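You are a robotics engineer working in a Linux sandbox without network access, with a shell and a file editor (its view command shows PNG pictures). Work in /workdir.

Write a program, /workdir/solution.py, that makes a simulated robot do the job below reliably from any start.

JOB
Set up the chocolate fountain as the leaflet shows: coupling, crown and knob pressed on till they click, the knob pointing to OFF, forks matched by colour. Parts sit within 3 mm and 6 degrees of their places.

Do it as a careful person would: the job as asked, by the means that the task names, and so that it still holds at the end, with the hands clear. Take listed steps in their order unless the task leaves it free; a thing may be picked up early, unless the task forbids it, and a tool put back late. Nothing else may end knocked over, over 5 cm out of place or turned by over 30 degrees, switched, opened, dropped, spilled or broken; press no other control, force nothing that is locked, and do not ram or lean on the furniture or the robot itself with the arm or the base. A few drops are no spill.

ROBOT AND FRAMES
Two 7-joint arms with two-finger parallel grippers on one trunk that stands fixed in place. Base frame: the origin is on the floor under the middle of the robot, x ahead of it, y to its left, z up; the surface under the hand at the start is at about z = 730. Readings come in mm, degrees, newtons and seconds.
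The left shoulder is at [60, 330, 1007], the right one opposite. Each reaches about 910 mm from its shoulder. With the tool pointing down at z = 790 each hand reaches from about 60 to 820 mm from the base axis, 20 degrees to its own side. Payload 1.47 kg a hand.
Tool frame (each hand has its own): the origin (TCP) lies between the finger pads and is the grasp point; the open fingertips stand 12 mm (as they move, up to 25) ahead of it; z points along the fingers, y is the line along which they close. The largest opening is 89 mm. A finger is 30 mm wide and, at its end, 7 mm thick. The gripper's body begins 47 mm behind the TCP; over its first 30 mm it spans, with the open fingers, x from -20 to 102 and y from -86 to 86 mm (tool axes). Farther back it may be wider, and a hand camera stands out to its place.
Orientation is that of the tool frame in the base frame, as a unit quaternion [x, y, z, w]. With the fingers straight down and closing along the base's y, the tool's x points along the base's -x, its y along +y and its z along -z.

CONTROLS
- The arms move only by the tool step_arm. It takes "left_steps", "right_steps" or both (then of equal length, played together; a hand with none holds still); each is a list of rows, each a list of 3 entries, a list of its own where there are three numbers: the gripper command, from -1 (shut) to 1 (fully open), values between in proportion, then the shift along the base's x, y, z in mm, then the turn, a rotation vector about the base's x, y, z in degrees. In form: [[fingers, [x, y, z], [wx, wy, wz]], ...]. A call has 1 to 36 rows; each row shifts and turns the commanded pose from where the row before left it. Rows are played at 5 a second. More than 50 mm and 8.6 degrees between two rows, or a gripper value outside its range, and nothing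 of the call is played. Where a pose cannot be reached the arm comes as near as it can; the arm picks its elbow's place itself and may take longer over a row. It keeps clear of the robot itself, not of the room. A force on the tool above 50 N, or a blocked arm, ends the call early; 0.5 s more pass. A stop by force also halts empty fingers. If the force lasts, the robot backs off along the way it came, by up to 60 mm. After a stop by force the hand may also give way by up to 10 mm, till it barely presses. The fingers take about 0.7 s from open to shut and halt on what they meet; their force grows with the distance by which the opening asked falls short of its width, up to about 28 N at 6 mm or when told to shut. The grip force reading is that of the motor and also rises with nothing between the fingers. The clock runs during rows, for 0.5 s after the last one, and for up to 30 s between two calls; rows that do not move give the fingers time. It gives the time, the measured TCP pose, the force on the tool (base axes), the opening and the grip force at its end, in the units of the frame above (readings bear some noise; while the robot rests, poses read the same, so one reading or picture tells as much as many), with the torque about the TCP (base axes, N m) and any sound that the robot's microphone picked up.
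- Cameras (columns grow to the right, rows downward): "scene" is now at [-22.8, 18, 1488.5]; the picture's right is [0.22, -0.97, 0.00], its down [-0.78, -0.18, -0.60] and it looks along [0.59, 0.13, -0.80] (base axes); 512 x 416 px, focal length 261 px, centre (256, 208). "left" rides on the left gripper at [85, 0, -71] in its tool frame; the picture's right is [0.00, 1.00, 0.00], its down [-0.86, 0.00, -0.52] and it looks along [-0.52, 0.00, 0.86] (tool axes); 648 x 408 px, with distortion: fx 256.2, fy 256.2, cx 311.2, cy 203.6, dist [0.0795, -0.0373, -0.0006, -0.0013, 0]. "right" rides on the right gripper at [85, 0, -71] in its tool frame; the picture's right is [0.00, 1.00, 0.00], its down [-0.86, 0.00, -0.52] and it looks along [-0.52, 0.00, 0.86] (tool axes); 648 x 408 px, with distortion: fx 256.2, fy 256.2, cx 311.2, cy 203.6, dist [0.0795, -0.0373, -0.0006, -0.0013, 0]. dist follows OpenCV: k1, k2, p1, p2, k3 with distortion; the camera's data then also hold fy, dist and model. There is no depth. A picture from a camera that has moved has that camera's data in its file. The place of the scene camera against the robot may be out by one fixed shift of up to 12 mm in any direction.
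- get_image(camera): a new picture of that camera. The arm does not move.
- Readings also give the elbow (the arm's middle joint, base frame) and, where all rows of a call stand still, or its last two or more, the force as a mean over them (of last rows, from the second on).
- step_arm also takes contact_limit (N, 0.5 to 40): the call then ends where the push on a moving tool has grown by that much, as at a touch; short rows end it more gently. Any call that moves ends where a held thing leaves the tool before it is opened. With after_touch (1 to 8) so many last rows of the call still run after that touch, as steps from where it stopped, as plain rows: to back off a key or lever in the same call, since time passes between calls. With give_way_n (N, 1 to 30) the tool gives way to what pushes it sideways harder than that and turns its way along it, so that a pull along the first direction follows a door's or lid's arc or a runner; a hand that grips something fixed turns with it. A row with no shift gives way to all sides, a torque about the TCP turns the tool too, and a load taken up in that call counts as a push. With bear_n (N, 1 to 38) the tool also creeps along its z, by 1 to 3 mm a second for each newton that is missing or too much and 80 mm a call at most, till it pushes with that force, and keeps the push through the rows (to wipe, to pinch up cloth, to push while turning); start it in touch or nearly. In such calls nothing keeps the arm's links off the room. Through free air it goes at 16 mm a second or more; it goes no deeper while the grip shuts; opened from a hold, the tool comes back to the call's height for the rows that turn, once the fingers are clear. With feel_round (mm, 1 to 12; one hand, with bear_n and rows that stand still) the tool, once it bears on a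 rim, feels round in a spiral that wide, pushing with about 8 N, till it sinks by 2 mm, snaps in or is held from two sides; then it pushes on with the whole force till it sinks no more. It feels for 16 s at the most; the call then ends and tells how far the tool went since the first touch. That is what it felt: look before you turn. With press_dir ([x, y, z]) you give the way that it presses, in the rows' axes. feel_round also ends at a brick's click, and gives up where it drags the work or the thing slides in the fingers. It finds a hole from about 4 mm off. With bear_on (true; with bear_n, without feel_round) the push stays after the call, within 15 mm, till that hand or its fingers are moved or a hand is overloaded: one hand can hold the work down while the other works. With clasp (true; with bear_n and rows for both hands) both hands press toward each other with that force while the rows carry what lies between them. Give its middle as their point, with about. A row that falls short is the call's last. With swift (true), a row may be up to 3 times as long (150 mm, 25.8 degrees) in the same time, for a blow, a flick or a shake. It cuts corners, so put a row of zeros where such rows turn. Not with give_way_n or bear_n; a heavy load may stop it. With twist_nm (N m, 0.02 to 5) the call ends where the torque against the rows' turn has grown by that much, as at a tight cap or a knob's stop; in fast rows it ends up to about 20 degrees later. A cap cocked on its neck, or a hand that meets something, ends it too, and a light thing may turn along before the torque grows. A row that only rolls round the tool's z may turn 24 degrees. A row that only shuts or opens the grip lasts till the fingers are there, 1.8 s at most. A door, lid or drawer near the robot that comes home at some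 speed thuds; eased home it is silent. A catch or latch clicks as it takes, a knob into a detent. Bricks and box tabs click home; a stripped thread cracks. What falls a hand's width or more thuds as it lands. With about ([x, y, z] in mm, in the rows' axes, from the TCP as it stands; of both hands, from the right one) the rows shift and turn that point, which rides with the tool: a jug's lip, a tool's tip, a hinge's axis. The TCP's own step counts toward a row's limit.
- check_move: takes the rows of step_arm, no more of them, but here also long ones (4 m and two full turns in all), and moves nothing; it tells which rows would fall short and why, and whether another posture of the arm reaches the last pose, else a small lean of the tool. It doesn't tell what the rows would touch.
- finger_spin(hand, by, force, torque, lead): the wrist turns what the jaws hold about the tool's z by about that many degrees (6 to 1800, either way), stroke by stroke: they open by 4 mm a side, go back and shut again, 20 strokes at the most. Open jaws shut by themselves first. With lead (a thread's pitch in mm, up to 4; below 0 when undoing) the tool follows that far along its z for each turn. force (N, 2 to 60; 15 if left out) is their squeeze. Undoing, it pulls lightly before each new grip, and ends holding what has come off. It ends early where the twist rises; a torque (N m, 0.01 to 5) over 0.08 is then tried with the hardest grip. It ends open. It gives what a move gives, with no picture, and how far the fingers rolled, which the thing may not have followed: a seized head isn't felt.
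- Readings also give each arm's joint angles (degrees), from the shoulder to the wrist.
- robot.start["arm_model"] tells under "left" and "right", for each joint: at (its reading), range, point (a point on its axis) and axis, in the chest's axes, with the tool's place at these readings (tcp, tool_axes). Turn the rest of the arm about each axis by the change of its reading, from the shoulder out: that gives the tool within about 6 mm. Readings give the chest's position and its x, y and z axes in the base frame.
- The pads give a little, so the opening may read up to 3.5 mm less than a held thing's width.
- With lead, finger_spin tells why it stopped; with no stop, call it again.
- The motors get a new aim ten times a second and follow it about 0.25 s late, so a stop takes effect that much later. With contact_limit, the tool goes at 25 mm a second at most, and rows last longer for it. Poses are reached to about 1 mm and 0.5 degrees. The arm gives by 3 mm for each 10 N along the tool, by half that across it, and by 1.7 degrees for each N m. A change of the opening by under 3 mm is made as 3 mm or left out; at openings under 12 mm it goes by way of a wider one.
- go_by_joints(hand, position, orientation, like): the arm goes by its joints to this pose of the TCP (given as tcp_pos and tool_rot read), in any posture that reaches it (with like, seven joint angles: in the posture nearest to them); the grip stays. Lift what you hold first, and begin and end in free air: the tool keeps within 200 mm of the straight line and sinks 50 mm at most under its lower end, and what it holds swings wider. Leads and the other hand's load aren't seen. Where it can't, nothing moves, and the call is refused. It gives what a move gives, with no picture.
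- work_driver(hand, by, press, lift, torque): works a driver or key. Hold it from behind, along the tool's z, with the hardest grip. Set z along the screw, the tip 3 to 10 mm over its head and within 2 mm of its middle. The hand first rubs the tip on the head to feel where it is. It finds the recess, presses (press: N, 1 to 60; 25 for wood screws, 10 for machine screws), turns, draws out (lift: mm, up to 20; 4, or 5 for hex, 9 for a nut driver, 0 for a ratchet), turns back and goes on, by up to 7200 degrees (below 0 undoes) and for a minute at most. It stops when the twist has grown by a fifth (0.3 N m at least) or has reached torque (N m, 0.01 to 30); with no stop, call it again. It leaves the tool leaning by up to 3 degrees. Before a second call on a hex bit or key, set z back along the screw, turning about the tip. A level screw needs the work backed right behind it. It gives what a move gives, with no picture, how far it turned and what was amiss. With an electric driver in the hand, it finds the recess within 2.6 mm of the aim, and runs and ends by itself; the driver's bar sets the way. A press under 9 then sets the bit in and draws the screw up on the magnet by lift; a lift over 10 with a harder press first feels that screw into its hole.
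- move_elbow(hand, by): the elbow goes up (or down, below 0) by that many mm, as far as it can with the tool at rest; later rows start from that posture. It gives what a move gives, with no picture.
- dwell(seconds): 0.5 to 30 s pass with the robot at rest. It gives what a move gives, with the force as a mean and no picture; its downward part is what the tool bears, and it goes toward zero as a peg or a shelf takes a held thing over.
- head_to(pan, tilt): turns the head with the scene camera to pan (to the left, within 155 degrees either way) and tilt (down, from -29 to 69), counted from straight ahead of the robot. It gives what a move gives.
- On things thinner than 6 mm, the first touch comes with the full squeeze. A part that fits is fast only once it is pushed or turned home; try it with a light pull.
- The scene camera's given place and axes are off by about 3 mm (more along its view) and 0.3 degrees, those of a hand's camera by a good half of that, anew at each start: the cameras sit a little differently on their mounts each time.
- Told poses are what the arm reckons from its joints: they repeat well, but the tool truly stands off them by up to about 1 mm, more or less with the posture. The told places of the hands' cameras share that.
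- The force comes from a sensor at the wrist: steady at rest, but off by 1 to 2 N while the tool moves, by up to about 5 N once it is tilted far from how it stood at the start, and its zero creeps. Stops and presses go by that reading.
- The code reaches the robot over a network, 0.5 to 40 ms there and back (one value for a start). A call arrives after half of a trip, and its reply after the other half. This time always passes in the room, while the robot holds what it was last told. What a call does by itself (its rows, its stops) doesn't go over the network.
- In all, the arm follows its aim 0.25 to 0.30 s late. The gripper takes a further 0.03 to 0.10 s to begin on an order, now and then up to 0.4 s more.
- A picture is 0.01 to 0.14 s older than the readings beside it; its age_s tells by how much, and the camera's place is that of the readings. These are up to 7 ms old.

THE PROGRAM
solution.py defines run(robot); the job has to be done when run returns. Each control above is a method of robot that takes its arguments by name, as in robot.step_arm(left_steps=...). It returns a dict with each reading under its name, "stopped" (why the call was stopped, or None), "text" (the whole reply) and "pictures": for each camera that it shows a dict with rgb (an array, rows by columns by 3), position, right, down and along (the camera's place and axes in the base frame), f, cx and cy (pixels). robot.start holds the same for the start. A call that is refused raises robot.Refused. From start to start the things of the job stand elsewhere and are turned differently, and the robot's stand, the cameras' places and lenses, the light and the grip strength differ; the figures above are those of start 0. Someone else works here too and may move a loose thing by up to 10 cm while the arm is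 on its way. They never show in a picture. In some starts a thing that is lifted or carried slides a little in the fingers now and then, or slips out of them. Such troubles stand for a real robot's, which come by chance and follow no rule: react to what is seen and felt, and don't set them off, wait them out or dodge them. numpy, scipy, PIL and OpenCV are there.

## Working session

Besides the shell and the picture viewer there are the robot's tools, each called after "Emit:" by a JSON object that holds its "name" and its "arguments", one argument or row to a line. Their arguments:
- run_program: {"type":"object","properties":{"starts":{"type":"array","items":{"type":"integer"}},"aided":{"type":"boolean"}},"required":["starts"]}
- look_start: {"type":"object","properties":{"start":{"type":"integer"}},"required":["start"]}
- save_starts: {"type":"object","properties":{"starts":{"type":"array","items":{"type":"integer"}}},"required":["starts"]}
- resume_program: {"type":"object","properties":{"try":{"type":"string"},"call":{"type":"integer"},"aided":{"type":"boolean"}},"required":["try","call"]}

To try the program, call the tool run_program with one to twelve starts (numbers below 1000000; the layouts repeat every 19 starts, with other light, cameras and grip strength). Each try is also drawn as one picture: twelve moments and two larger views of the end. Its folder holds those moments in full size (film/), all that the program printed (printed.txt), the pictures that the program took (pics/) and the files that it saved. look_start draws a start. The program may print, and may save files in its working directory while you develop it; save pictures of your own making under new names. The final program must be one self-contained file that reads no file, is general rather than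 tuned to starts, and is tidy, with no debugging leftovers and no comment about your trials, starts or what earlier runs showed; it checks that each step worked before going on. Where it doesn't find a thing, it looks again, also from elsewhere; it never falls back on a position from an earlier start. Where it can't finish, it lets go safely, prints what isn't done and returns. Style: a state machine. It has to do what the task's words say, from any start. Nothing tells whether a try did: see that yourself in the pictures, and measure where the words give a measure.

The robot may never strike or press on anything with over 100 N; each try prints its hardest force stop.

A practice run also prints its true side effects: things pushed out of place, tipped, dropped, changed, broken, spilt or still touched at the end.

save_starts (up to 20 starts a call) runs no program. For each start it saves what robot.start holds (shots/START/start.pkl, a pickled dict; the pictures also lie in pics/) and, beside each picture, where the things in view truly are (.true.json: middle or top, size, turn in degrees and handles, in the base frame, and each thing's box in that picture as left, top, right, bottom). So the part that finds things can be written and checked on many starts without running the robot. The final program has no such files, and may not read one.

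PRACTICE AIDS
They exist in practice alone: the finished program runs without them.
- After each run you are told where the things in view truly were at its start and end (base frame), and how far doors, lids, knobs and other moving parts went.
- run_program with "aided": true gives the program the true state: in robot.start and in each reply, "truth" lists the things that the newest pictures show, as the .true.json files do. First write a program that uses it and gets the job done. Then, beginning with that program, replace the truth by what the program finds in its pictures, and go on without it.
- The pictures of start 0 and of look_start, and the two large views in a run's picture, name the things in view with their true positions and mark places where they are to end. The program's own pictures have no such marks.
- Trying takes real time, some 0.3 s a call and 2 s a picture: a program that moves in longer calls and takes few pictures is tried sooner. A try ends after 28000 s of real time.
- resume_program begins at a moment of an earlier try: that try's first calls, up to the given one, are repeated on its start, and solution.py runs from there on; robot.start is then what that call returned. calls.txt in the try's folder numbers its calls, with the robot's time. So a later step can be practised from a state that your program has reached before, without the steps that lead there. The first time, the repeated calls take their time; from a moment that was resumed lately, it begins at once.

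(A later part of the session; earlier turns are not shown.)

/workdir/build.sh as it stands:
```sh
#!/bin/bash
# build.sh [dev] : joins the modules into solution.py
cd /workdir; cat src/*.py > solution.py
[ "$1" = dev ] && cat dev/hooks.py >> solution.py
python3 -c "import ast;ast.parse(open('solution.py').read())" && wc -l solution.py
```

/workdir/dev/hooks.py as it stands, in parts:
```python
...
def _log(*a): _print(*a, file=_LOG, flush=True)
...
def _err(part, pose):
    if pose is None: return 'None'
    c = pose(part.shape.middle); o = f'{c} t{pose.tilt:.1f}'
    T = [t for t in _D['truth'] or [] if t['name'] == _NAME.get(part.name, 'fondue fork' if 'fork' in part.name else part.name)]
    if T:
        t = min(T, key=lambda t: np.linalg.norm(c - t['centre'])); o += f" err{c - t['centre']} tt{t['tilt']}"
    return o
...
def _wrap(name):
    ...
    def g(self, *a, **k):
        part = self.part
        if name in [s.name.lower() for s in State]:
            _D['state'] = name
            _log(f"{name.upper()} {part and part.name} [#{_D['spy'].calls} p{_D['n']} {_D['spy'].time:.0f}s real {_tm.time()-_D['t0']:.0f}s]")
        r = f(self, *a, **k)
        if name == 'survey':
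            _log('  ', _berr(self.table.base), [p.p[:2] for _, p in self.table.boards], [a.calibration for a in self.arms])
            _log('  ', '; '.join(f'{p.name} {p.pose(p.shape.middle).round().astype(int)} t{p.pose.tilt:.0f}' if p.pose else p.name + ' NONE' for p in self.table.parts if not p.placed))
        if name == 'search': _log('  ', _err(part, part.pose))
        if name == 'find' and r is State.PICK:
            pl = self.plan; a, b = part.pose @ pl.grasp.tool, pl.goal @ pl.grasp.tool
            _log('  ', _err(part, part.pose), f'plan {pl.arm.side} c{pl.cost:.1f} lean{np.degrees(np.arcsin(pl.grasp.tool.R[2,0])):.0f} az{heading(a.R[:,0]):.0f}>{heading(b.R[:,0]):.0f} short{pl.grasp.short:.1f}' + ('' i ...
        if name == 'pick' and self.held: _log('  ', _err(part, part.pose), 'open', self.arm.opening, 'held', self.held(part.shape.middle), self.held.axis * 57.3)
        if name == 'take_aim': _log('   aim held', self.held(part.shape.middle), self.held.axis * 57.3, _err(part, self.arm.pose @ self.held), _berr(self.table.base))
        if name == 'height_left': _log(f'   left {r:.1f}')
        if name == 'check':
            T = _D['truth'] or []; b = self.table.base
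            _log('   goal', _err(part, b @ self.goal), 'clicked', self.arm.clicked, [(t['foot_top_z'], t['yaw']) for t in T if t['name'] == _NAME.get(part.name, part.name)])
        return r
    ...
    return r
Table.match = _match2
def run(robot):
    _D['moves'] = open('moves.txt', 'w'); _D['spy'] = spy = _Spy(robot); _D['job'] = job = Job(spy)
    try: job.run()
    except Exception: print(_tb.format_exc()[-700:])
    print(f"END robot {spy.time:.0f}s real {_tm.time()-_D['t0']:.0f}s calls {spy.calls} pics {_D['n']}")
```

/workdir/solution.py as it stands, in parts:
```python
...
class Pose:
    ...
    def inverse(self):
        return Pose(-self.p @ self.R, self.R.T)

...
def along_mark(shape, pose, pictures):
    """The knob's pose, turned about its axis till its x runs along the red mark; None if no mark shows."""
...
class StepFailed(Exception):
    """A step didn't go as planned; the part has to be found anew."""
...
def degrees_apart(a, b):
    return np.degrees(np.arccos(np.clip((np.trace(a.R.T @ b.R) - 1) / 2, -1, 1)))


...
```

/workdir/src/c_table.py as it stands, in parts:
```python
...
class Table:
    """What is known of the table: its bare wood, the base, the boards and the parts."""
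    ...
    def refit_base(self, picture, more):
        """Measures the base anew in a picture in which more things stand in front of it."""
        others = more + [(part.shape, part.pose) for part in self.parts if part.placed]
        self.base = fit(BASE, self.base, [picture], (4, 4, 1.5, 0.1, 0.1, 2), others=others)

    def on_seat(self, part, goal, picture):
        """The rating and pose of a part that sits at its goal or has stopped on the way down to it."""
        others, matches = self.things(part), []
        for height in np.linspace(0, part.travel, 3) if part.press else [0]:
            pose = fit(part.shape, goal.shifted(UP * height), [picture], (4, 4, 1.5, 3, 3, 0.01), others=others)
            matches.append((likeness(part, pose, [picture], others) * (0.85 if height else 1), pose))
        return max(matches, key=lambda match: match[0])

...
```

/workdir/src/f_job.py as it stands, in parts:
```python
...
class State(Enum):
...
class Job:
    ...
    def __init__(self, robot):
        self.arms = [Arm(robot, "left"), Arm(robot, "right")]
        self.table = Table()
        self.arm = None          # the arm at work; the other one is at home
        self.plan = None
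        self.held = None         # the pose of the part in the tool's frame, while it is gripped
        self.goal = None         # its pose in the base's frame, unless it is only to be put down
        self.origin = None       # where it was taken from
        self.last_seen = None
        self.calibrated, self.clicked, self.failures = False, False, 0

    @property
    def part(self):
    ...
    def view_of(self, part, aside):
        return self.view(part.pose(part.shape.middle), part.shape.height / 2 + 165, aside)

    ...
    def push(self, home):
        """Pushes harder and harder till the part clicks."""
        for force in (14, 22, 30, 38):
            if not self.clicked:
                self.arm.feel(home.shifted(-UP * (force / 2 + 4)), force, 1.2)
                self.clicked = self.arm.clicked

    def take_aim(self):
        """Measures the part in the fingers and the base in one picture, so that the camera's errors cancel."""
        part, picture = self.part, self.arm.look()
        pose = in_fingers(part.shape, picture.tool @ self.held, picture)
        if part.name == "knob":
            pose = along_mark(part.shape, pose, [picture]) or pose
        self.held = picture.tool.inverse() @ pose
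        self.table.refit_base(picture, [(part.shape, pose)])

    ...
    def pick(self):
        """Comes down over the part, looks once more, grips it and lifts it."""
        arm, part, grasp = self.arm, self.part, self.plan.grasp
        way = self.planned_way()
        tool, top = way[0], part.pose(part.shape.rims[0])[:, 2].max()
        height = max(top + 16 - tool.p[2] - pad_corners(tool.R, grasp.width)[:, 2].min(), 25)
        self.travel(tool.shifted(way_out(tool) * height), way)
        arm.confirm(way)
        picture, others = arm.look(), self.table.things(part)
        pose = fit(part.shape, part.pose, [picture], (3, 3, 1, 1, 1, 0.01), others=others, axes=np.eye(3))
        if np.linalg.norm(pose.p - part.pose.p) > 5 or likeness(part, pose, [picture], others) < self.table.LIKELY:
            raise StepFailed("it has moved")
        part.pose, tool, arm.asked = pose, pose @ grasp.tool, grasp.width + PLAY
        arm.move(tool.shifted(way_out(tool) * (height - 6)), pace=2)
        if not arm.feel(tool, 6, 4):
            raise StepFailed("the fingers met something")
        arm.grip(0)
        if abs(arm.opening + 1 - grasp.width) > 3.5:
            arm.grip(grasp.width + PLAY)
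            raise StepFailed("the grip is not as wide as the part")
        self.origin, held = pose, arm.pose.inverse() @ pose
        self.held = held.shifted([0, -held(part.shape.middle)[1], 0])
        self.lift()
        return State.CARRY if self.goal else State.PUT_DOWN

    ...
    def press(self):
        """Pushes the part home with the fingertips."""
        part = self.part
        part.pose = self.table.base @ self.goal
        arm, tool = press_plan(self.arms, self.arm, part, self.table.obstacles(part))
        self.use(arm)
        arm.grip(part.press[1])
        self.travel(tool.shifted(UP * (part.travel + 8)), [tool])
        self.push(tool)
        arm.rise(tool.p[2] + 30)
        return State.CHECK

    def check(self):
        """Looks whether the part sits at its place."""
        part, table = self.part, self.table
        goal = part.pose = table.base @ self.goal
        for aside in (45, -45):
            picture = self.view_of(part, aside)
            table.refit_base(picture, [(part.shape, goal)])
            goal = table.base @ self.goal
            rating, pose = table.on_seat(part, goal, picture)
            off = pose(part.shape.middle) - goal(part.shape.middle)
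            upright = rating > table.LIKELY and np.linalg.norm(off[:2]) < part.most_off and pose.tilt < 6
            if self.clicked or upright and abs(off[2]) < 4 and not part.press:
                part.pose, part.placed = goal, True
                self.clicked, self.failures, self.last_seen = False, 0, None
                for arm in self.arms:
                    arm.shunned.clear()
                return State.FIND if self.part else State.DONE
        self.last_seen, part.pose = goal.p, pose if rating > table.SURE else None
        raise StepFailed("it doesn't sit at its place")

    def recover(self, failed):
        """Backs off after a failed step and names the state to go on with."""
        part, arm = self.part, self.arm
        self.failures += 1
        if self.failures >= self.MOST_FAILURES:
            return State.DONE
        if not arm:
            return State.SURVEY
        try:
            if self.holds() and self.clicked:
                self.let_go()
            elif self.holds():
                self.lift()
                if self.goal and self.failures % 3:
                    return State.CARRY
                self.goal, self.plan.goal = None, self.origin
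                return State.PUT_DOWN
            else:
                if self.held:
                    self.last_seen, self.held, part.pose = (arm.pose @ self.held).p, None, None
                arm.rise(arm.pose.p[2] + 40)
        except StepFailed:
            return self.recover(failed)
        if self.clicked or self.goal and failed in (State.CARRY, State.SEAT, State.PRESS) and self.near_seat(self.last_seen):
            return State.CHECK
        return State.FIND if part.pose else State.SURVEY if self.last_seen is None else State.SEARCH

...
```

```bash
cd /workdir; cat src/c_table.py; cat dev/core.py dev/view.py dev/kin.py dev/tplan.py
```

```text
# ---------------------------------------------------------------- what stands on the table

class Table:
    """What is known of the table: its bare wood, the base, the boards and the parts."""

    AREA = ((150, -750), (1000, 850))
    SURE, LIKELY = 0.4, 0.15

    def __init__(self):
        self.parts = parts_of_leaflet()
        self.base, self.boards = None, []
        low, high = self.AREA
        x, y = np.meshgrid(np.arange(low[0], high[0], GRID), np.arange(low[1], high[1], GRID), indexing="ij")
        self.grid = np.dstack([x, y, np.full(x.shape, TABLE)])
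        self.wood = np.ones(x.shape, bool)

    def fixtures(self):
        return [(BASE, self.base), *self.boards]

    def things(self, without=None):
        """Shapes and poses of all that is known, except one part."""
        return self.fixtures() + [(part.shape, part.pose) for part in self.parts if part.pose and part is not without]

    def obstacles(self, without=None):
        """All that the arms keep clear of; the leaflet leans back behind the boards."""
        foot = np.mean([pose.p for _, pose in self.boards], axis=0) + [170, 0, 0]
        return self.things(without) + [(LEAFLET, Pose(foot, pitch(35)))]

    def floor(self, places):
        """The level of the table, board or base plate under each place."""
        levels = np.full(places.shape[:-1], TABLE)
        for shape, pose in self.fixtures():
            slab = shape.members[0][0]
            over = np.all(np.abs(pose.local(places) - slab.middle)[..., :2] < slab.half[:2], axis=-1)
            levels[over] = TABLE + slab.high[2]
        return levels

    def find_fixtures(self, pictures):
        """Finds the base and the boards, and where there is wood; tells whether all were found."""
        rating, base = find_base(pictures)
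        if rating < 0.3:
            return False
        found = [(BASE, base)]
        for shape in (FORK_BOARD, TIER_BOARD):
            apart = [(rating, pose) for rating, pose in find_board(shape, pictures, self.AREA)
                     if all(np.linalg.norm(pose.p - other.p) > 220 for _, other in found)]
            if not apart or apart[0][0] < 0.3:
                return False
            found.append((shape, apart[0][1]))
        self.base, self.boards = base, found[1:]
        self.match_forks(pictures)
        bare = (plan_view(pictures, "wood", self.grid + 5 * UP)[0] < 0.5).astype(np.uint8)
        self.wood = cv2.morphologyEx(bare, cv2.MORPH_OPEN, np.ones((int(125 / GRID) | 1,) * 2)) == 0
        return True

    def refit_base(self, picture, more):
        """Measures the base anew in a picture in which more things stand in front of it."""
        others = more + [(part.shape, part.pose) for part in self.parts if part.placed]
        self.base = fit(BASE, self.base, [picture], (4, 4, 1.5, 0.1, 0.1, 2), others=others)

    def on_seat(self, part, goal, picture):
        """The rating and pose of a part that sits at its goal or has stopped on the way down to it."""
        others, matches = self.things(part), []
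        for height in np.linspace(0, part.travel, 3) if part.press else [0]:
            pose = fit(part.shape, goal.shifted(UP * height), [picture], (4, 4, 1.5, 3, 3, 0.01), others=others)
            matches.append((likeness(part, pose, [picture], others) * (0.85 if height else 1), pose))
        return max(matches, key=lambda match: match[0])

    def match_forks(self, pictures):
        """Gives each fork the tube whose ring has its colour."""
        ring = np.array([yaw(a)[0] for a in range(0, 360, 30)]) * 7.5
        rings = self.base(np.array([ring + (*tube, 70) for tube in TUBES]))
        shares = np.array([plan_view(pictures, colour, rings)[0].mean(1) for colour in FORK_COLOURS])
        order = max(permutations(range(len(TUBES))), key=lambda order: shares[range(len(order)), order].sum())
        for part in self.parts:
            if part.shape is FORK:
                part.seat = (*TUBES[order[FORK_COLOURS.index(part.colour)]], 20)

    def vacant(self, part, ground, window):
        """Where on a window of the grid the part has room."""
        room = 0.6 * part.shape.radius
        vacant = box_sum(~self.wood, room)[window] == 0
        vacant &= BASE.members[0][0].distance(self.base.local(ground)) > room
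        for other in self.parts:
            if other.pose and other is not part and "fork" not in other.name:
                points = other.pose(other.shape.middle + np.outer([-0.3, 0, 0.3], UP * other.shape.height))
                away = np.linalg.norm(ground[..., None, :2] - points[:, :2], axis=-1).min(-1)
                vacant &= away > min(other.shape.radius, 60) + room
        return vacant

    def free_spots(self, part):
        """Level places with room all round, those nearest to the middle of the robot's reach first."""
        ground = self.grid[::6, ::6][box_sum(~self.wood, 90)[::6, ::6] == 0]
        around = self.floor(ground[:, None] + corners(*[[-1, 0, 1]] * 2, [0]) * (part.shape.reach + 12))
        ground[:, 2] = around.max(1)
        ground = ground[np.ptp(around, axis=1) == 0]
        room = np.min([shape.distance(pose.local(ground + 25 * UP)) for shape, pose in self.obstacles(part)
                       if shape is not TIER_BOARD], axis=0)
        rating = np.minimum(room - part.shape.reach, 70) - np.linalg.norm(ground[:, :2] - (460, part.pose.p[1] / 2), axis=1) / 5
        return ground[peaks((rating + 1000) * (room > part.shape.reach + 15), ground, 90, 4)]

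    def search(self, part, pictures, around=None, radius=0):
        """The rating and pose of the best match for a part, anywhere or within a radius."""
        window = (slice(None), slice(None))
        if around is not None:
            first, last = ((np.clip(around[:2] + by, *self.AREA) - self.AREA[0]) / GRID for by in (-radius, radius))
            window = tuple(slice(int(a), int(b) + 2) for a, b in zip(first, last))
        ground = self.grid[window].copy()
        ground[..., 2] = self.floor(ground)
        vacant = self.vacant(part, ground, window)
        best = (0.0, None)
        for tilts in ([0], part.shape.lying_tilts, [180]):
            if best[0] < self.SURE or part.name == "coupling":
                matches = [self.match(part, guess, pictures) for guess in guesses_for(part, tilts, pictures, ground, vacant, 3)]
                best = max([best, *matches], key=lambda match: match[0])
        return best

    def match(self, part, guess, pictures, thorough=False):
        """The rating and pose of the part as it best fits the pictures near a guess."""
        middle = guess(part.shape.middle)
        others = [(shape, pose) for shape, pose in self.things(part)
                  if np.linalg.norm(pose(shape.middle) - middle) < shape.reach + 150 and shape is not TIER_BOARD]
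        pictures = [picture for picture in pictures if picture.shows(guess(part.shape.skin[0][::20])).mean() > 0.4]
        pictures = sorted(pictures, key=lambda picture: np.linalg.norm(picture.eye - middle))[:3]
        levels = np.unique(self.floor(middle + corners(*[[-1, 0, 1]] * 2, [0]) * part.shape.radius))
        rating, pose = settle(part, guess, pictures, others, levels, thorough and len(levels) > 1)
        return rating * (0.5 + 0.5 * surround_support(part.shape, pose, pictures)), pose

    def find_parts(self, pictures):
        """Looks for the parts whose place isn't known, the plainest to see first."""
        order = ("basin", "raspberries", "marshmallows", "tier", "fork", "knob", "auger", "crown", "tower", "coupling")
        for part in (part for word in order for part in self.parts if word in part.name and not part.pose):
            rating, pose = self.search(part, pictures)
            part.pose = pose if rating > self.LIKELY else None


# loads the source modules into one namespace, plus dev helpers
import os,pickle,sys,glob,json,time
_d=os.path.dirname(os.path.abspath(__file__))
for _f in sorted(glob.glob(_d+'/../src/*.py')): exec(compile(open(_f).read(),_f,'exec'))
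sys.path.insert(0,_d+'/../tmp'); from mont import mont
np.set_printoptions(suppress=True,precision=2,linewidth=170)
def load(f,cal=None):
    p=pickle.load(open(f,'rb')); h=p['cam']; r=p['read']
    pic=Picture(p,Pose(r[h+'_tcp_pos'],Rotation.from_quat(r[h+'_tool_rot']).as_matrix()),r[h+'_opening'],cal or Calibration())
    pic.truth=p.get('truth'); pic.name=f; pic.hand=h; pic.read=r
    return pic
def survey_dir(s): return f'{_d}/../runs/00{6 if s<12 else 7}_start{s}'
def overlay(pic,items,box=None,sc=3,others=(),label=None,gamma=.7):
    uvs=[pic.outline(s,p,others)[1] for s,p in items]; uv=np.vstack(uvs) if uvs else np.zeros((0,2))
    if box is None:
        c=pic.project(items[0][1](items[0][0].middle)); r=items[0][0].reach*256/np.linalg.norm(pic.eye-items[0][1].p)*1.25+6
        box=(c[0]-r,c[1]-r,c[0]+r,c[1]+r); sc=sc*100/r/2
    x0,y0,x1,y1=box
    M=np.array([[sc,0,-x0*sc],[0,sc,-y0*sc]],float)
    im=cv2.warpAffine(pic.rgb[:,:,::-1],M,(int(round((x1-x0)*sc)),int(round((y1-y0)*sc))),flags=cv2.INTER_CUBIC)
    im=np.ascontiguousarray((255*(np.clip(im,0,255)/255.)**gamma).astype(np.uint8))
    for k,uv in enumerate(uvs):
      for u in uv: cv2.circle(im,(int((u[0]-x0)*sc*8),int((u[1]-y0)*sc*8)),7,[(255,0,255),(0,255,0),(255,255,0)][k%3],-1,cv2.LINE_AA,3)
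    if label: cv2.putText(im,label,(3,14),0,.45,(0,255,255),1)
    return im
from core import *
NAME={'knob':'control knob','coupling':'drive coupling','basin':'fountain basin','auger':'fountain auger','tower':'fountain tower','crown':'fountain crown','raspberries':'cup of raspberries','marshmallows':'cup of marshmallows'}
def P(x): return x and Pose(*x)
def rundir(r):
    return r if os.path.isdir(r) else sorted(glob.glob(f'/workdir/runs/{int(r.split("_")[0]):03d}_start{r.split("_")[1] if "_" in r else "*"}'))[0]
def get(r,n,cal=None):
    f=glob.glob(f'{rundir(r)}/p{n:03d}_*.pkl')[0]; d=pickle.load(open(f,'rb')); data=dict(d['data']); data['rgb']=cv2.imdecode(data['rgb'],1)
    pic=Picture(data,Pose(*d['tool']),d['opening'],cal or Calibration(*d['cal'])); pic.d=d; pic.name=os.path.basename(f)[:-4]; pic.truth=d['truth']; pic.data=data
    tb=Table(); tb.base=P(d['base']); tb.boards=[(s,P(b)) for s,b in zip((FORK_BOARD,TIER_BOARD),d['boards'])]
    for p,(n_,pose,placed,seat) in zip(tb.parts,d['parts']): p.pose,p.placed,p.seat=P(pose),placed,seat
    pic.table=tb; pic.part=next((p for p in tb.parts if p.name==d['part']),None); pic.held=P(d['held']); pic.goal=P(d['goal'])
    return pic
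def true_for(pic,part,near=None):
    T=[t for t in pic.truth or [] if t['name']==NAME.get(part.name,'fondue fork' if 'fork' in part.name else part.name)]
    return min(T,key=lambda t:np.linalg.norm(np.array(t['centre'])-(near if near is not None else 0)),default=None)
if __name__=='__main__':
    # view.py run mode cols n n n ...   mode: f(ull) p(lain full) c(rop with overlay) r(aw crop)
    r,mode,cols=sys.argv[1],sys.argv[2],int(sys.argv[3]); ims=[]
    for n in sys.argv[4:]:
        rr=r
        if ':' in n: rr,n=n.split(':')
        pic=get(rr,int(n)); part=pic.part; items=[]
        pose=pic.tool@pic.held if pic.held else part and part.pose
        if pose: items.append((part.shape,pose))
        if mode in 'fp':
            if pic.table.base: items.append((BASE,pic.table.base))
            ims.append(overlay(pic,items if mode=='f' else [],(0,0,648,408),1 if cols<3 else .7,label=pic.name))
        else:
            c=pic.project(pose(part.shape.middle)); rad=min(part.shape.reach*256/np.linalg.norm(pic.eye-pose(part.shape.middle))*1.3+14,200)
            ims.append(overlay(pic,items if mode=='c' else [],(c[0]-rad,c[1]-rad,c[0]+rad,c[1]+rad),160/rad,label=pic.name))
    mont(ims,'/workdir/tmp/a.png',cols,1)
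from core import *
import re
S=pickle.load(open('../shots/2/start.pkl','rb'))
class Kin:
    def __init__(s,side):
        m=S['arm_model'][side]; s.at=np.array(m['at']); s.pt=np.array(m['point'])+[0,0,1007]; s.ax=unit(m['axis']); s.tool=Pose(np.add(m['tcp'],[0,0,1007]),np.array(m['tool_axes']).T); s.range=np.array(m['range'])
    def fk(s,q):
        T=Pose(); pts=[];axs=[]
        for k in range(7):
            pts.append(T(s.pt[k])); axs.append(T.R@s.ax[k]); R=turn(s.ax[k],q[k]-s.at[k]); T=T@Pose(s.pt[k]-R@s.pt[k],R)
        T=T@s.tool; pts=np.array(pts); axs=np.array(axs)
        return T,np.vstack([np.cross(axs,T.p-pts).T/1000,axs.T]),pts
K={'l':Kin('left'),'r':Kin('right')}
def moves(f):
    last={}; out=[]
    for l in open(f):
        m=re.match(r'\s*#(\d+) \S+ (\w+) (\w) .*p\[(.*?)\].* j(\[.*?\])(.*)',l)
        if not m: continue
        q=np.array(eval(m[5]),float); h=m[3]
        if h in last and m[2]=='step' and 'reach' not in m[6]: out.append((f,int(m[1]),h,last[h],q,np.array(m[4].split(),float)))
        last[h]=q
    return out
if __name__=='__main__':
    M=sum((moves(f) for f in glob.glob('../runs/012*/moves.txt')),[])
    print(len(M), np.percentile([np.linalg.norm(K[h].fk(b)[0].p-p) for _,_,h,a,b,p in M],[50,90,100]))
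    def sim(h,a,b,w):
        k=K[h]; A,B=k.fk(a)[0],k.fk(b)[0]; q=a.copy()
        for P in between(A,B,np.r_[np.linspace(0,1,20)[1:],1]):
            T,J,_=k.fk(q); e=np.r_[(P.p-T.p)/1000,Rotation.from_matrix(P.R@T.R.T).as_rotvec()]
            q=q+np.degrees(w*np.linalg.pinv(J*w)@e if 0 else (w*(np.linalg.pinv(J*w)@e)))
        return q
    big=[m for m in M if np.abs(m[3]-m[4]).max()>25][::3]
    for f,n,h,a,b,p in big[:45]:
        q=sim(h,a,b,np.ones(7)); print(f[8:20],n,h,a.astype(int).tolist(),b.astype(int).tolist(),(q-b).round().astype(int).tolist())
from tparts import *
class R0:
    def __init__(s,k): s.start=pickle.load(open(f'../shots/{k}/start.pkl','rb'))
def truth_pose(part,t):
    # truth gives tilt but its direction only roughly: yaw is that of the part's own x
    R=yaw(t['yaw'])@pitch(t['tilt']) if t['tilt']>60 else np.eye(3)
    c=np.array(t['centre'],float)
    if t['tilt']<=60: return Pose([c[0],c[1],max(t['foot_top_z'][0],730)+(8 if t['tilt']>5 else 0)],R)
    return part.shape.resting(c,R,max(730,t['foot_top_z'][0]))
for s in map(int,sys.argv[1:]):
    ps=survey(s); T=alltruth(ps); fx=fixtures(s,ps); tb=Table(); tb.base=fx[0][1]; tb.boards=fx[1:]
    rb=R0(s); arms=[Arm(rb,'left'),Arm(rb,'right')]
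    for p in tb.parts:
        t=true_of(p,T)
        if t: p.pose=truth_pose(p,t)
        if 'fork' in p.name: p.seat=(*dict(red=TUBES[0],yellow=TUBES[1],green=TUBES[2],blue=TUBES[3])[p.name.split()[0]],20)
    o=f'{s} base {tb.base.p[:2].round()} '
    for p in tb.parts:
        if not p.pose: continue
        t0=time.time(); goals=[tb.base@Pose(p.seat,yaw(a)) for a in ([90] if p.name=='knob' else AZIMUTHS)]
        pl=best_plan(arms,p,p.pose,goals,tb.things(p),p.travel+40,7)
        if pl is None: o+=f'| {p.name[:3]} NONE {time.time()-t0:.0f}s '
        else:
            a,b=p.pose@pl.grasp.tool,pl.goal@pl.grasp.tool
            lean=np.degrees(np.arcsin(pl.grasp.tool.R[2,0]))
            o+=f'| {p.name[:3]} {pl.arm.side[0]} c{pl.cost:.1f} l{lean:.0f} az{heading(a.R[:,0]):.0f}>{heading(b.R[:,0]):.0f}'+(f' s{pl.grasp.short:.0f}' if pl.grasp.short else '')+f' {time.time()-t0:.0f}s '
        p.pose=goals[0]
    print(o)
```

```bash
cd /workdir; python3 - <<'EOF'
import re
s=open('src/f_job.py').read()
old=s[s.index('    def check(self):'):s.index('    def recover(self, failed):')]
new='''    def check(self):
        """Looks whether the part sits at its place; one that has slipped has to show more plainly."""
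        part, table = self.part, self.table
        part.pose = table.base @ self.goal
        for aside in (45, -45):
            picture = self.view_of(part, aside)
            table.refit_base(picture, [(part.shape, table.base @ self.goal)])
            goal = table.base @ self.goal
            rating, pose = table.on_seat(part, goal, picture)
            off = pose(part.shape.middle) - goal(part.shape.middle)
            seen = rating > (table.PLAIN if self.slipped else table.PROBABLE)
            centred = seen and np.linalg.norm(off[:2]) < part.most_off and pose.tilt < 6
            if self.clicked or centred and abs(off[2]) < 4 and (not part.press or self.presses > 1):
                part.pose, part.placed = goal, True
                self.begin_part()
                return State.FIND if self.part else State.DONE
            if centred and part.press and self.presses < 3 and self.points_right(pose, picture):
                return State.PRESS
        self.last_seen, part.pose = goal.p, pose if rating > table.PLAIN else None
        raise StepFailed("it doesn't sit at its place")

'''
s=s.replace(old,new)
s=s.replace('''        self.last_seen = None
        self.calibrated, self.clicked, self.failures = False, False, 0

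''','''        self.calibrated = False
        self.begin_part()

    def begin_part(self):
        self.last_seen, self.slipped, self.clicked, self.presses, self.failures = None, False, False, 0, 0
        for arm in self.arms:
            arm.shunned.clear()

''')
s=s.replace('''    def take_aim(self):''','''    def points_right(self, pose, picture):
        """Whether the part is turned as it should be; only the knob has a direction."""
        if self.part.name != "knob":
            return True
        marked = along_mark(self.part.shape, pose, [picture])
        return bool(marked) and degrees_apart(marked, self.table.base @ self.goal) < 5

    def take_aim(self):''')
s=s.replace('''        self.push(tool)
''','''        self.presses += 1
        self.push(tool)
''')
s=s.replace('''        self.origin, held = pose, arm.pose.inverse() @ pose
''','''        self.origin, self.slipped, self.presses, held = pose, False, 0, arm.pose.inverse() @ pose
''')
s=s.replace('''                    self.last_seen, self.held, part.pose = (arm.pose @ self.held).p, None, None
''','''                    self.last_seen, self.slipped = (arm.pose @ self.held).p, True
                    self.held = part.pose = None
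''')
open('src/f_job.py','w').write(s)
s=open('src/c_table.py').read()
s=s.replace("SURE, LIKELY = 0.4, 0.15","PLAIN, SURE, PROBABLE, LIKELY = 0.45, 0.4, 0.3, 0.15")
open('src/c_table.py','w').write(s)
s=open('dev/hooks.py').read()
s=s.replace('''        r = f(self, *a, **k)
''','''        goal, clicked = self.goal, self.clicked
        r = f(self, *a, **k)
''')
s=s.replace("_err(part, b @ self.goal), 'clicked', self.arm.clicked","_err(part, b @ goal), 'clicked', clicked, r")
s=s.replace('''Table.match = _match2
''','''Table.match = _match2
_on_seat = Table.on_seat
def _on_seat2(self, part, goal, picture):
    r = _on_seat(self, part, goal, picture)
    _log(f'   on_seat {r[0]:.2f} off{r[1](part.shape.middle) - goal(part.shape.middle)} t{r[1].tilt:.1f}')
    return r
Table.on_seat = _on_seat2
''')
open('dev/hooks.py','w').write(s)
EOF
./build.sh dev; python3 -m pyflakes solution.py 2>/dev/null | head
```

```text
1914 solution.py
```

Emit:
{"name": "run_program", "arguments": {
  "starts": [3,4,5,6,7,12,13,14],
  "aided": true
}}

```text
start 3: the program ran to its end; ended at 745 s after 457 calls; force stops 0; side effects: none; picture: runs/013_start3/film.png
truly, at the start (base frame, mm): fountain base middle [576.0, 59.0, 766.0], turned -94.0 degrees; fountain basin middle [563.0, 358.0, 759.0], turned -90.0 degrees; fountain auger middle [550.0, -340.0, 796.0], turned -90.0 degrees; fountain tower middle [369.0, -368.0, 793.0], turned 53.0 degrees; large tier middle [635.0, -190.0, 753.0], turned -90.0 degrees; middle tier middle [502.0, -180.0, 753.0], turned -90.0 degrees; small tier middle [564.0, -430.0, 743.0], turned 130.0 degrees; cup of raspberries middle [456.0, 490.0, 761.0], turned -24.0 degrees; cup of marshmallows middle [367.0, 328.0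, 751.0], turned -84.0 degrees; fondue fork middle [680.0, 359.0, 801.0], turned -90.0 degrees; fondue fork middle [681.0, 471.0, 801.0], turned -90.0 degrees; fondue fork middle [680.0, 303.0, 801.0], turned -90.0 degrees; fondue fork middle [680.0, 415.0, 801.0], turned -90.0 degrees; drive coupling middle [347.0, -156.0, 740.0], turned 180.0 degrees; fountain crown middle [582.0, -289.0, 749.0], turned -101.0 degrees; control knob middle [350.0, -246.0, 739.0], turned 129.0 degrees
truly, at the end (base frame, mm): fountain base middle [576.0, 59.0, 766.0], turned -94.0 degrees; fountain basin middle [599.0, 58.0, 809.0], turned -93.0 degrees; fountain auger middle [598.0, 57.0, 860.0], turned -94.0 degrees; fountain tower middle [599.0, 58.0, 857.0], turned 50.0 degrees; large tier middle [599.0, 58.0, 840.0], turned -93.0 degrees; middle tier middle [599.0, 58.0, 868.0], turned -93.0 degrees; small tier middle [599.0, 59.0, 896.0], turned 141.0 degrees; cup of raspberries middle [544.0, 175.0, 760.0], turned -28.0 degrees; cup of marshmallows middle [529.0, -52.0, 760.0], turned -89.0 degrees; fondue fork middle [617.0, 188.0, 811.0], turned -94.0 degrees; fondue fork middle [656.0, 150.0, 811.0], turned -94.0 degrees; fondue fork middle [644.0, -41.0, 811.0], turned -95.0 degrees; fondue fork middle [603.0, -73.0, 810.0], turned -94.0 degrees; fountain crown middle [599.0, 58.0, 921.0], turned -104.0 degrees; control knob middle [506.0, 64.0, 759.0], turned -94.0 degrees; basin board middle [551.0, 388.0, 755.0], turned -90.0 degrees
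marshmallows: the right arm can't get there
The fountain is set up.
END robot 745s real 1534s calls 457 pics 105

start 4: the program ran to its end; ended at 797 s after 471 calls; force stops 0; side effects: none; picture: runs/013_start4/film.png
truly, at the start (base frame, mm): fountain base middle [462.0, 158.0, 766.0], turned -87.0 degrees; fountain basin middle [512.0, 440.0, 759.0], turned -90.0 degrees; fountain auger middle [500.0, -240.0, 796.0], turned -90.0 degrees; fountain tower middle [422.0, -309.0, 793.0], turned -17.0 degrees; large tier middle [585.0, -90.0, 753.0], turned -90.0 degrees; middle tier middle [452.0, -80.0, 753.0], turned -90.0 degrees; small tier middle [392.0, -218.0, 753.0], turned -177.0 degrees; cup of raspberries middle [527.0, 636.0, 751.0], turned -106.0 degrees; cup of marshmallows middle [334.0, 541.0, 759.0], turned -52.0 degrees; fondue fork middle [629.0, 442.0, 801.0], turned -90.0 degrees; fondue fork middle [629.0, 554.0, 801.0], turned -90.0 degrees; fondue fork middle [629.0, 386.0, 801.0], turned -90.0 degrees; fondue fork middle [629.0, 498.0, 801.0], turned -90.0 degrees; drive coupling middle [323.0, -38.0, 740.0], turned -81.0 degrees; fountain crown middle [488.0, -165.0, 749.0], turned -90.0 degrees; control knob middle [337.0, -133.0, 745.0], turned 60.0 degrees
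truly, at the end (base frame, mm): fountain base middle [462.0, 158.0, 766.0], turned -87.0 degrees; fountain basin middle [485.0, 160.0, 809.0], turned -102.0 degrees; fountain auger middle [485.0, 160.0, 860.0], turned -87.0 degrees; fountain tower middle [485.0, 160.0, 857.0], turned -15.0 degrees; large tier middle [484.0, 160.0, 840.0], turned -88.0 degrees; middle tier middle [486.0, 160.0, 868.0], turned -88.0 degrees; small tier middle [485.0, 159.0, 896.0], turned -174.0 degrees; cup of raspberries middle [417.0, 269.0, 760.0], turned 153.0 degrees; cup of marshmallows middle [429.0, 43.0, 760.0], turned -150.0 degrees; fondue fork middle [488.0, 291.0, 811.0], turned -87.0 degrees; fondue fork middle [531.0, 258.0, 810.0], turned -117.0 degrees; fondue fork middle [538.0, 66.0, 811.0], turned -87.0 degrees; fondue fork middle [501.0, 30.0, 810.0], turned -87.0 degrees; fountain crown middle [485.0, 160.0, 921.0], turned -87.0 degrees; control knob middle [392.0, 154.0, 759.0], turned -88.0 degrees; basin board middle [500.0, 470.0, 755.0], turned -90.0 degrees
marshmallows: the left arm can't get there
The fountain is set up.
END robot 797s real 1636s calls 471 pics 111

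start 5: the program ran to its end; ended at 711 s after 430 calls; force stops 0; side effects: none; picture: runs/013_start5/film.png
truly, at the start (base frame, mm): fountain base middle [645.0, 54.0, 766.0], turned -91.0 degrees; fountain basin middle [606.0, 321.0, 759.0], turned 87.0 degrees; fountain auger middle [650.0, -340.0, 796.0], turned -90.0 degrees; fountain tower middle [720.0, -333.0, 802.0], turned 93.0 degrees; large tier middle [735.0, -190.0, 753.0], turned -90.0 degrees; middle tier middle [602.0, -180.0, 753.0], turned -90.0 degrees; small tier middle [508.0, -399.0, 749.0], turned -180.0 degrees; cup of raspberries middle [472.0, 483.0, 756.0], turned -30.0 degrees; cup of marshmallows middle [584.0, 482.0, 761.0], turned 68.0 degrees; fondue fork middle [779.0, 354.0, 801.0], turned -90.0 degrees; fondue fork middle [778.0, 466.0, 801.0], turned -90.0 degrees; fondue fork middle [779.0, 298.0, 801.0], turned -90.0 degrees; fondue fork middle [778.0, 410.0, 801.0], turned -90.0 degrees; drive coupling middle [466.0, -170.0, 740.0], turned 150.0 degrees; fountain crown middle [638.0, -265.0, 749.0], turned -90.0 degrees; control knob middle [520.0, -199.0, 749.0], turned -54.0 degrees
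truly, at the end (base frame, mm): fountain base middle [645.0, 54.0, 766.0], turned -91.0 degrees; fountain basin middle [669.0, 54.0, 809.0], turned 85.0 degrees; fountain auger middle [668.0, 54.0, 860.0], turned -91.0 degrees; fountain tower middle [668.0, 54.0, 857.0], turned 92.0 degrees; large tier middle [668.0, 54.0, 840.0], turned -91.0 degrees; middle tier middle [668.0, 55.0, 868.0], turned -91.0 degrees; small tier middle [668.0, 55.0, 896.0], turned -166.0 degrees; cup of raspberries middle [608.0, 168.0, 760.0], turned -15.0 degrees; cup of marshmallows middle [604.0, -58.0, 760.0], turned 66.0 degrees; fondue fork middle [680.0, 183.0, 811.0], turned -89.0 degrees; fondue fork middle [718.0, 150.0, 811.0], turned -106.0 degrees; fondue fork middle [717.0, -44.0, 810.0], turned -92.0 degrees; fondue fork middle [678.0, -77.0, 810.0], turned -91.0 degrees; fountain crown middle [668.0, 54.0, 921.0], turned -91.0 degrees; control knob middle [575.0, 55.0, 759.0], turned -92.0 degrees
The fountain is set up.
END robot 711s real 1459s calls 430 pics 102

start 6: the program ran to its end; ended at 861 s after 520 calls; force stops 0; side effects: none; picture: runs/013_start6/film.png
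truly, at the start (base frame, mm): fountain base middle [572.0, 63.0, 766.0], turned -90.0 degrees; fountain basin middle [513.0, 417.0, 759.0], turned -179.0 degrees; fountain auger middle [550.0, -340.0, 796.0], turned -90.0 degrees; fountain tower middle [748.0, -348.0, 793.0], turned -43.0 degrees; large tier middle [635.0, -190.0, 753.0], turned -90.0 degrees; middle tier middle [502.0, -180.0, 753.0], turned -90.0 degrees; small tier middle [398.0, -370.0, 749.0], turned 167.0 degrees; cup of raspberries middle [646.0, 527.0, 751.0], turned 167.0 degrees; cup of marshmallows middle [372.0, 331.0, 756.0], turned 117.0 degrees; fondue fork middle [679.0, 342.0, 801.0], turned -90.0 degrees; fondue fork middle [679.0, 454.0, 801.0], turned -90.0 degrees; fondue fork middle [679.0, 286.0, 801.0], turned -90.0 degrees; fondue fork middle [679.0, 398.0, 801.0], turned -90.0 degrees; drive coupling middle [420.0, -170.0, 750.0], turned -3.0 degrees; fountain crown middle [538.0, -265.0, 749.0], turned -90.0 degrees; control knob middle [415.0, -250.0, 749.0], turned 114.0 degrees
truly, at the end (base frame, mm): fountain base middle [572.0, 63.0, 766.0], turned -90.0 degrees; fountain basin middle [595.0, 62.0, 809.0], turned -179.0 degrees; fountain tower middle [595.0, 62.0, 857.0], turned -43.0 degrees; large tier middle [595.0, 63.0, 840.0], turned -90.0 degrees; middle tier middle [596.0, 63.0, 868.0], turned -91.0 degrees; small tier middle [596.0, 62.0, 896.0], turned 168.0 degrees; cup of raspberries middle [534.0, 177.0, 760.0], turned 166.0 degrees; cup of marshmallows middle [531.0, -51.0, 760.0], turned 118.0 degrees; fondue fork middle [610.0, 193.0, 810.0], turned -90.0 degrees; fondue fork middle [643.0, 159.0, 811.0], turned -106.0 degrees; fondue fork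 middle [646.0, -34.0, 811.0], turned -90.0 degrees; fondue fork middle [603.0, -68.0, 810.0], turned -91.0 degrees; fountain crown middle [595.0, 62.0, 921.0], turned -90.0 degrees; control knob middle [501.0, 63.0, 759.0], turned -91.0 degrees; basin board middle [550.0, 370.0, 755.0], turned -90.0 degrees; tier board middle [550.0, -245.0, 741.0], turned -90.0 degrees
tower: it isn't where it was
tower: it isn't where it was
The fountain is set up.
END robot 860s real 1838s calls 520 pics 130

start 7: the program ran to its end; ended at 784 s after 470 calls; force stops 0; side effects: none; picture: runs/013_start7/film.png
truly, at the start (base frame, mm): fountain base middle [558.0, 67.0, 766.0], turned -86.0 degrees; fountain basin middle [565.0, 355.0, 759.0], turned -175.0 degrees; fountain auger middle [550.0, -340.0, 796.0], turned -90.0 degrees; fountain tower middle [608.0, -358.0, 802.0], turned -155.0 degrees; large tier middle [635.0, -190.0, 753.0], turned -90.0 degrees; middle tier middle [502.0, -180.0, 753.0], turned -90.0 degrees; small tier middle [380.0, -330.0, 750.0], turned 159.0 degrees; cup of raspberries middle [404.0, 393.0, 761.0], turned 20.0 degrees; cup of marshmallows middle [555.0, 515.0, 757.0], turned 88.0 degrees; fondue fork middle [677.0, 457.0, 801.0], turned -89.0 degrees; fondue fork middle [681.0, 289.0, 801.0], turned -89.0 degrees; fondue fork middle [679.0, 401.0, 801.0], turned -89.0 degrees; drive coupling middle [371.0, -180.0, 740.0], turned -106.0 degrees; fountain crown middle [576.0, -287.0, 749.0], turned -86.0 degrees; control knob middle [428.0, -225.0, 749.0], turned -90.0 degrees; tier board middle [550.0, -245.0, 741.0], turned -90.0 degrees
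truly, at the end (base frame, mm): fountain base middle [558.0, 67.0, 766.0], turned -86.0 degrees; fountain basin middle [581.0, 69.0, 809.0], turned -171.0 degrees; fountain auger middle [580.0, 69.0, 860.0], turned -86.0 degrees; fountain tower middle [580.0, 69.0, 857.0], turned -151.0 degrees; large tier middle [580.0, 68.0, 840.0], turned -85.0 degrees; middle tier middle [580.0, 68.0, 868.0], turned -71.0 degrees; small tier middle [581.0, 69.0, 896.0], turned 163.0 degrees; cup of raspberries middle [510.0, 177.0, 760.0], turned -39.0 degrees; cup of marshmallows middle [526.0, -49.0, 760.0], turned 66.0 degrees; fondue fork middle [584.0, 197.0, 811.0], turned -85.0 degrees; fondue fork middle [624.0, 169.0, 811.0], turned -100.0 degrees; fondue fork middle [635.0, -23.0, 811.0], turned -85.0 degrees; fondue fork middle [604.0, -60.0, 810.0], turned -85.0 degrees; fountain crown middle [580.0, 69.0, 921.0], turned -82.0 degrees; control knob middle [487.0, 62.0, 759.0], turned -85.0 degrees; basin board middle [550.0, 370.0, 755.0], turned -89.0 degrees
coupling: it has moved
crown: the right arm can't get there
The fountain is set up.
END robot 784s real 1616s calls 470 pics 109

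start 12: the program ran to its end; ended at 590 s after 224 calls; force stops 0; side effects: none; picture: runs/013_start12/film.png
truly, at the start (base frame, mm): fountain base middle [569.0, 159.0, 766.0], turned -95.0 degrees; fountain basin middle [576.0, 415.0, 759.0], turned -92.0 degrees; fountain auger middle [550.0, -240.0, 796.0], turned -90.0 degrees; fountain tower middle [825.0, -257.0, 753.0], turned 152.0 degrees; large tier middle [635.0, -90.0, 753.0], turned -90.0 degrees; middle tier middle [502.0, -80.0, 753.0], turned -90.0 degrees; small tier middle [450.0, -307.0, 749.0], turned -143.0 degrees; cup of raspberries middle [618.0, 628.0, 751.0], turned -3.0 degrees; cup of marshmallows middle [445.0, 383.0, 761.0], turned -104.0 degrees; fondue fork middle [679.0, 442.0, 801.0], turned -90.0 degrees; fondue fork middle [679.0, 554.0, 801.0], turned -90.0 degrees; fondue fork middle [679.0, 386.0, 801.0], turned -90.0 degrees; fondue fork middle [679.0, 498.0, 801.0], turned -90.0 degrees; drive coupling middle [396.0, 12.0, 740.0], turned 179.0 degrees; fountain crown middle [538.0, -165.0, 749.0], turned -90.0 degrees; control knob middle [382.0, -83.0, 744.0], turned -49.0 degrees
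truly, at the end (base frame, mm): fountain base middle [569.0, 159.0, 766.0], turned -95.0 degrees; fountain basin middle [591.0, 156.0, 809.0], turned -96.0 degrees; fountain auger middle [591.0, 157.0, 860.0], turned -95.0 degrees; fountain tower middle [825.0, -257.0, 753.0], turned 152.0 degrees; large tier middle [635.0, -90.0, 753.0], turned -90.0 degrees; middle tier middle [502.0, -80.0, 753.0], turned -90.0 degrees; small tier middle [450.0, -307.0, 749.0], turned -143.0 degrees; cup of raspberries middle [618.0, 628.0, 751.0], turned -3.0 degrees; cup of marshmallows middle [445.0, 383.0, 761.0], turned -104.0 degrees; fondue fork middle [679.0, 442.0, 801.0], turned -90.0 degrees; fondue fork middle [679.0, 554.0, 801.0], turned -90.0 degrees; fondue fork middle [679.0, 386.0, 801.0], turned -90.0 degrees; fondue fork middle [679.0, 498.0, 801.0], turned -90.0 degrees; drive coupling middle [591.0, 157.0, 804.0], turned -140.0 degrees; fountain crown middle [538.0, -165.0, 749.0], turned -90.0 degrees; control knob middle [498.0, 165.0, 759.0], turned -95.0 degrees
knob: the left arm can't get there
knob: the left arm can't get there
knob: the left arm can't get there
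knob: the left arm can't get there
tower: no grasp leads to its place
tower: no grasp leads to its place
tower: no grasp leads to its place
tower: no grasp leads to its place
tower: no grasp leads to its place
tower: no grasp leads to its place
tower: it isn't where it was
tower: no grasp leads to its place
tower: no grasp leads to its place
Not done: tower, large tier, middle tier, small tier, crown, raspberries, marshmallows, green fork, blue fork, yellow fork, red fork
END robot 590s real 1354s calls 224 pics 70

start 13: the program ran to its end; ended at 692 s after 437 calls; force stops 0; side effects: none; picture: runs/013_start13/film.png
truly, at the start (base frame, mm): fountain base middle [571.0, 73.0, 766.0], turned -93.0 degrees; fountain basin middle [612.0, 340.0, 759.0], turned -90.0 degrees; fountain auger middle [600.0, -340.0, 796.0], turned -90.0 degrees; fountain tower middle [652.0, -436.0, 793.0], turned -119.0 degrees; large tier middle [685.0, -190.0, 753.0], turned -90.0 degrees; middle tier middle [552.0, -180.0, 753.0], turned -90.0 degrees; small tier middle [517.0, -425.0, 743.0], turned 145.0 degrees; cup of raspberries middle [646.0, 487.0, 761.0], turned 43.0 degrees; cup of marshmallows middle [415.0, 434.0, 751.0], turned -47.0 degrees; fondue fork middle [729.0, 342.0, 801.0], turned -90.0 degrees; fondue fork middle [729.0, 454.0, 801.0], turned -90.0 degrees; fondue fork middle [729.0, 286.0, 801.0], turned -90.0 degrees; fondue fork middle [729.0, 398.0, 801.0], turned -90.0 degrees; drive coupling middle [459.0, -168.0, 750.0], turned -91.0 degrees; fountain crown middle [512.0, -309.0, 749.0], turned 0.0 degrees; control knob middle [429.0, -212.0, 739.0], turned -68.0 degrees
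truly, at the end (base frame, mm): fountain base middle [571.0, 73.0, 766.0], turned -93.0 degrees; fountain basin middle [594.0, 73.0, 809.0], turned -93.0 degrees; fountain auger middle [593.0, 72.0, 860.0], turned -93.0 degrees; fountain tower middle [594.0, 73.0, 857.0], turned -108.0 degrees; large tier middle [594.0, 74.0, 840.0], turned -79.0 degrees; middle tier middle [593.0, 73.0, 868.0], turned -94.0 degrees; small tier middle [594.0, 73.0, 896.0], turned 172.0 degrees; cup of raspberries middle [537.0, 188.0, 760.0], turned 41.0 degrees; cup of marshmallows middle [525.0, -38.0, 760.0], turned 9.0 degrees; fondue fork middle [611.0, 201.0, 810.0], turned -93.0 degrees; fondue fork middle [651.0, 165.0, 811.0], turned -108.0 degrees; fondue fork middle [636.0, -28.0, 811.0], turned -94.0 degrees; fondue fork middle [600.0, -59.0, 811.0], turned -94.0 degrees; fountain crown middle [594.0, 73.0, 921.0], turned -3.0 degrees; control knob middle [500.0, 77.0, 759.0], turned -94.0 degrees; basin board middle [599.0, 371.0, 755.0], turned -90.0 degrees
The fountain is set up.
END robot 692s real 1454s calls 437 pics 103

start 14: the program ran to its end; ended at 716 s after 370 calls; force stops 0; side effects: none; picture: runs/013_start14/film.png
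truly, at the start (base frame, mm): fountain base middle [642.0, 207.0, 766.0], turned -87.0 degrees; fountain basin middle [612.0, 499.0, 759.0], turned -90.0 degrees; fountain auger middle [600.0, -190.0, 796.0], turned -90.0 degrees; fountain tower middle [820.0, -322.0, 753.0], turned 33.0 degrees; large tier middle [685.0, -40.0, 753.0], turned -90.0 degrees; middle tier middle [552.0, -30.0, 753.0], turned -90.0 degrees; small tier middle [618.0, -270.0, 743.0], turned 90.0 degrees; cup of raspberries middle [599.0, 633.0, 761.0], turned 139.0 degrees; cup of marshmallows middle [453.0, 447.0, 761.0], turned -134.0 degrees; fondue fork middle [729.0, 502.0, 801.0], turned -90.0 degrees; fondue fork middle [728.0, 614.0, 801.0], turned -90.0 degrees; fondue fork middle [729.0, 446.0, 801.0], turned -90.0 degrees; fondue fork middle [728.0, 558.0, 801.0], turned -90.0 degrees; drive coupling middle [460.0, -12.0, 750.0], turned 105.0 degrees; fountain crown middle [624.0, -137.0, 749.0], turned 173.0 degrees; control knob middle [423.0, -64.0, 739.0], turned 180.0 degrees
truly, at the end (base frame, mm): fountain base middle [642.0, 208.0, 766.0], turned -87.0 degrees; fountain basin middle [577.0, 270.0, 781.0], turned -90.0 degrees; fountain auger middle [600.0, -190.0, 796.0], turned -90.0 degrees; fountain tower middle [820.0, -322.0, 753.0], turned 33.0 degrees; large tier middle [685.0, -40.0, 753.0], turned -90.0 degrees; middle tier middle [552.0, -30.0, 753.0], turned -90.0 degrees; small tier middle [618.0, -270.0, 743.0], turned 90.0 degrees; cup of raspberries middle [599.0, 633.0, 761.0], turned 139.0 degrees; cup of marshmallows middle [453.0, 447.0, 761.0], turned -134.0 degrees; fountain crown middle [624.0, -137.0, 749.0], turned 173.0 degrees;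 control knob middle [572.0, 204.0, 759.0], turned -87.0 degrees; jar of coconut middle [505.0, -700.0, 763.0], turned -96.0 degrees; basin board middle [599.0, 529.0, 755.0], turned -90.0 degrees
basin: stopped in row 12 (left hand): the held thing left the tool; the commanded pose is now the measured one
basin: it isn't in sight
basin: it isn't in sight
basin: it isn't in sight
basin: it isn't in sight
basin: it isn't in sight
basin: it isn't in sight
basin: it isn't in sight
basin: it isn't in sight
Not done: basin, auger, tower, large tier, middle tier, small tier, crown, raspberries, marshmallows, green fork, blue fork, yellow fork, red fork
END robot 716s real 1509s calls 370 pics 125
```

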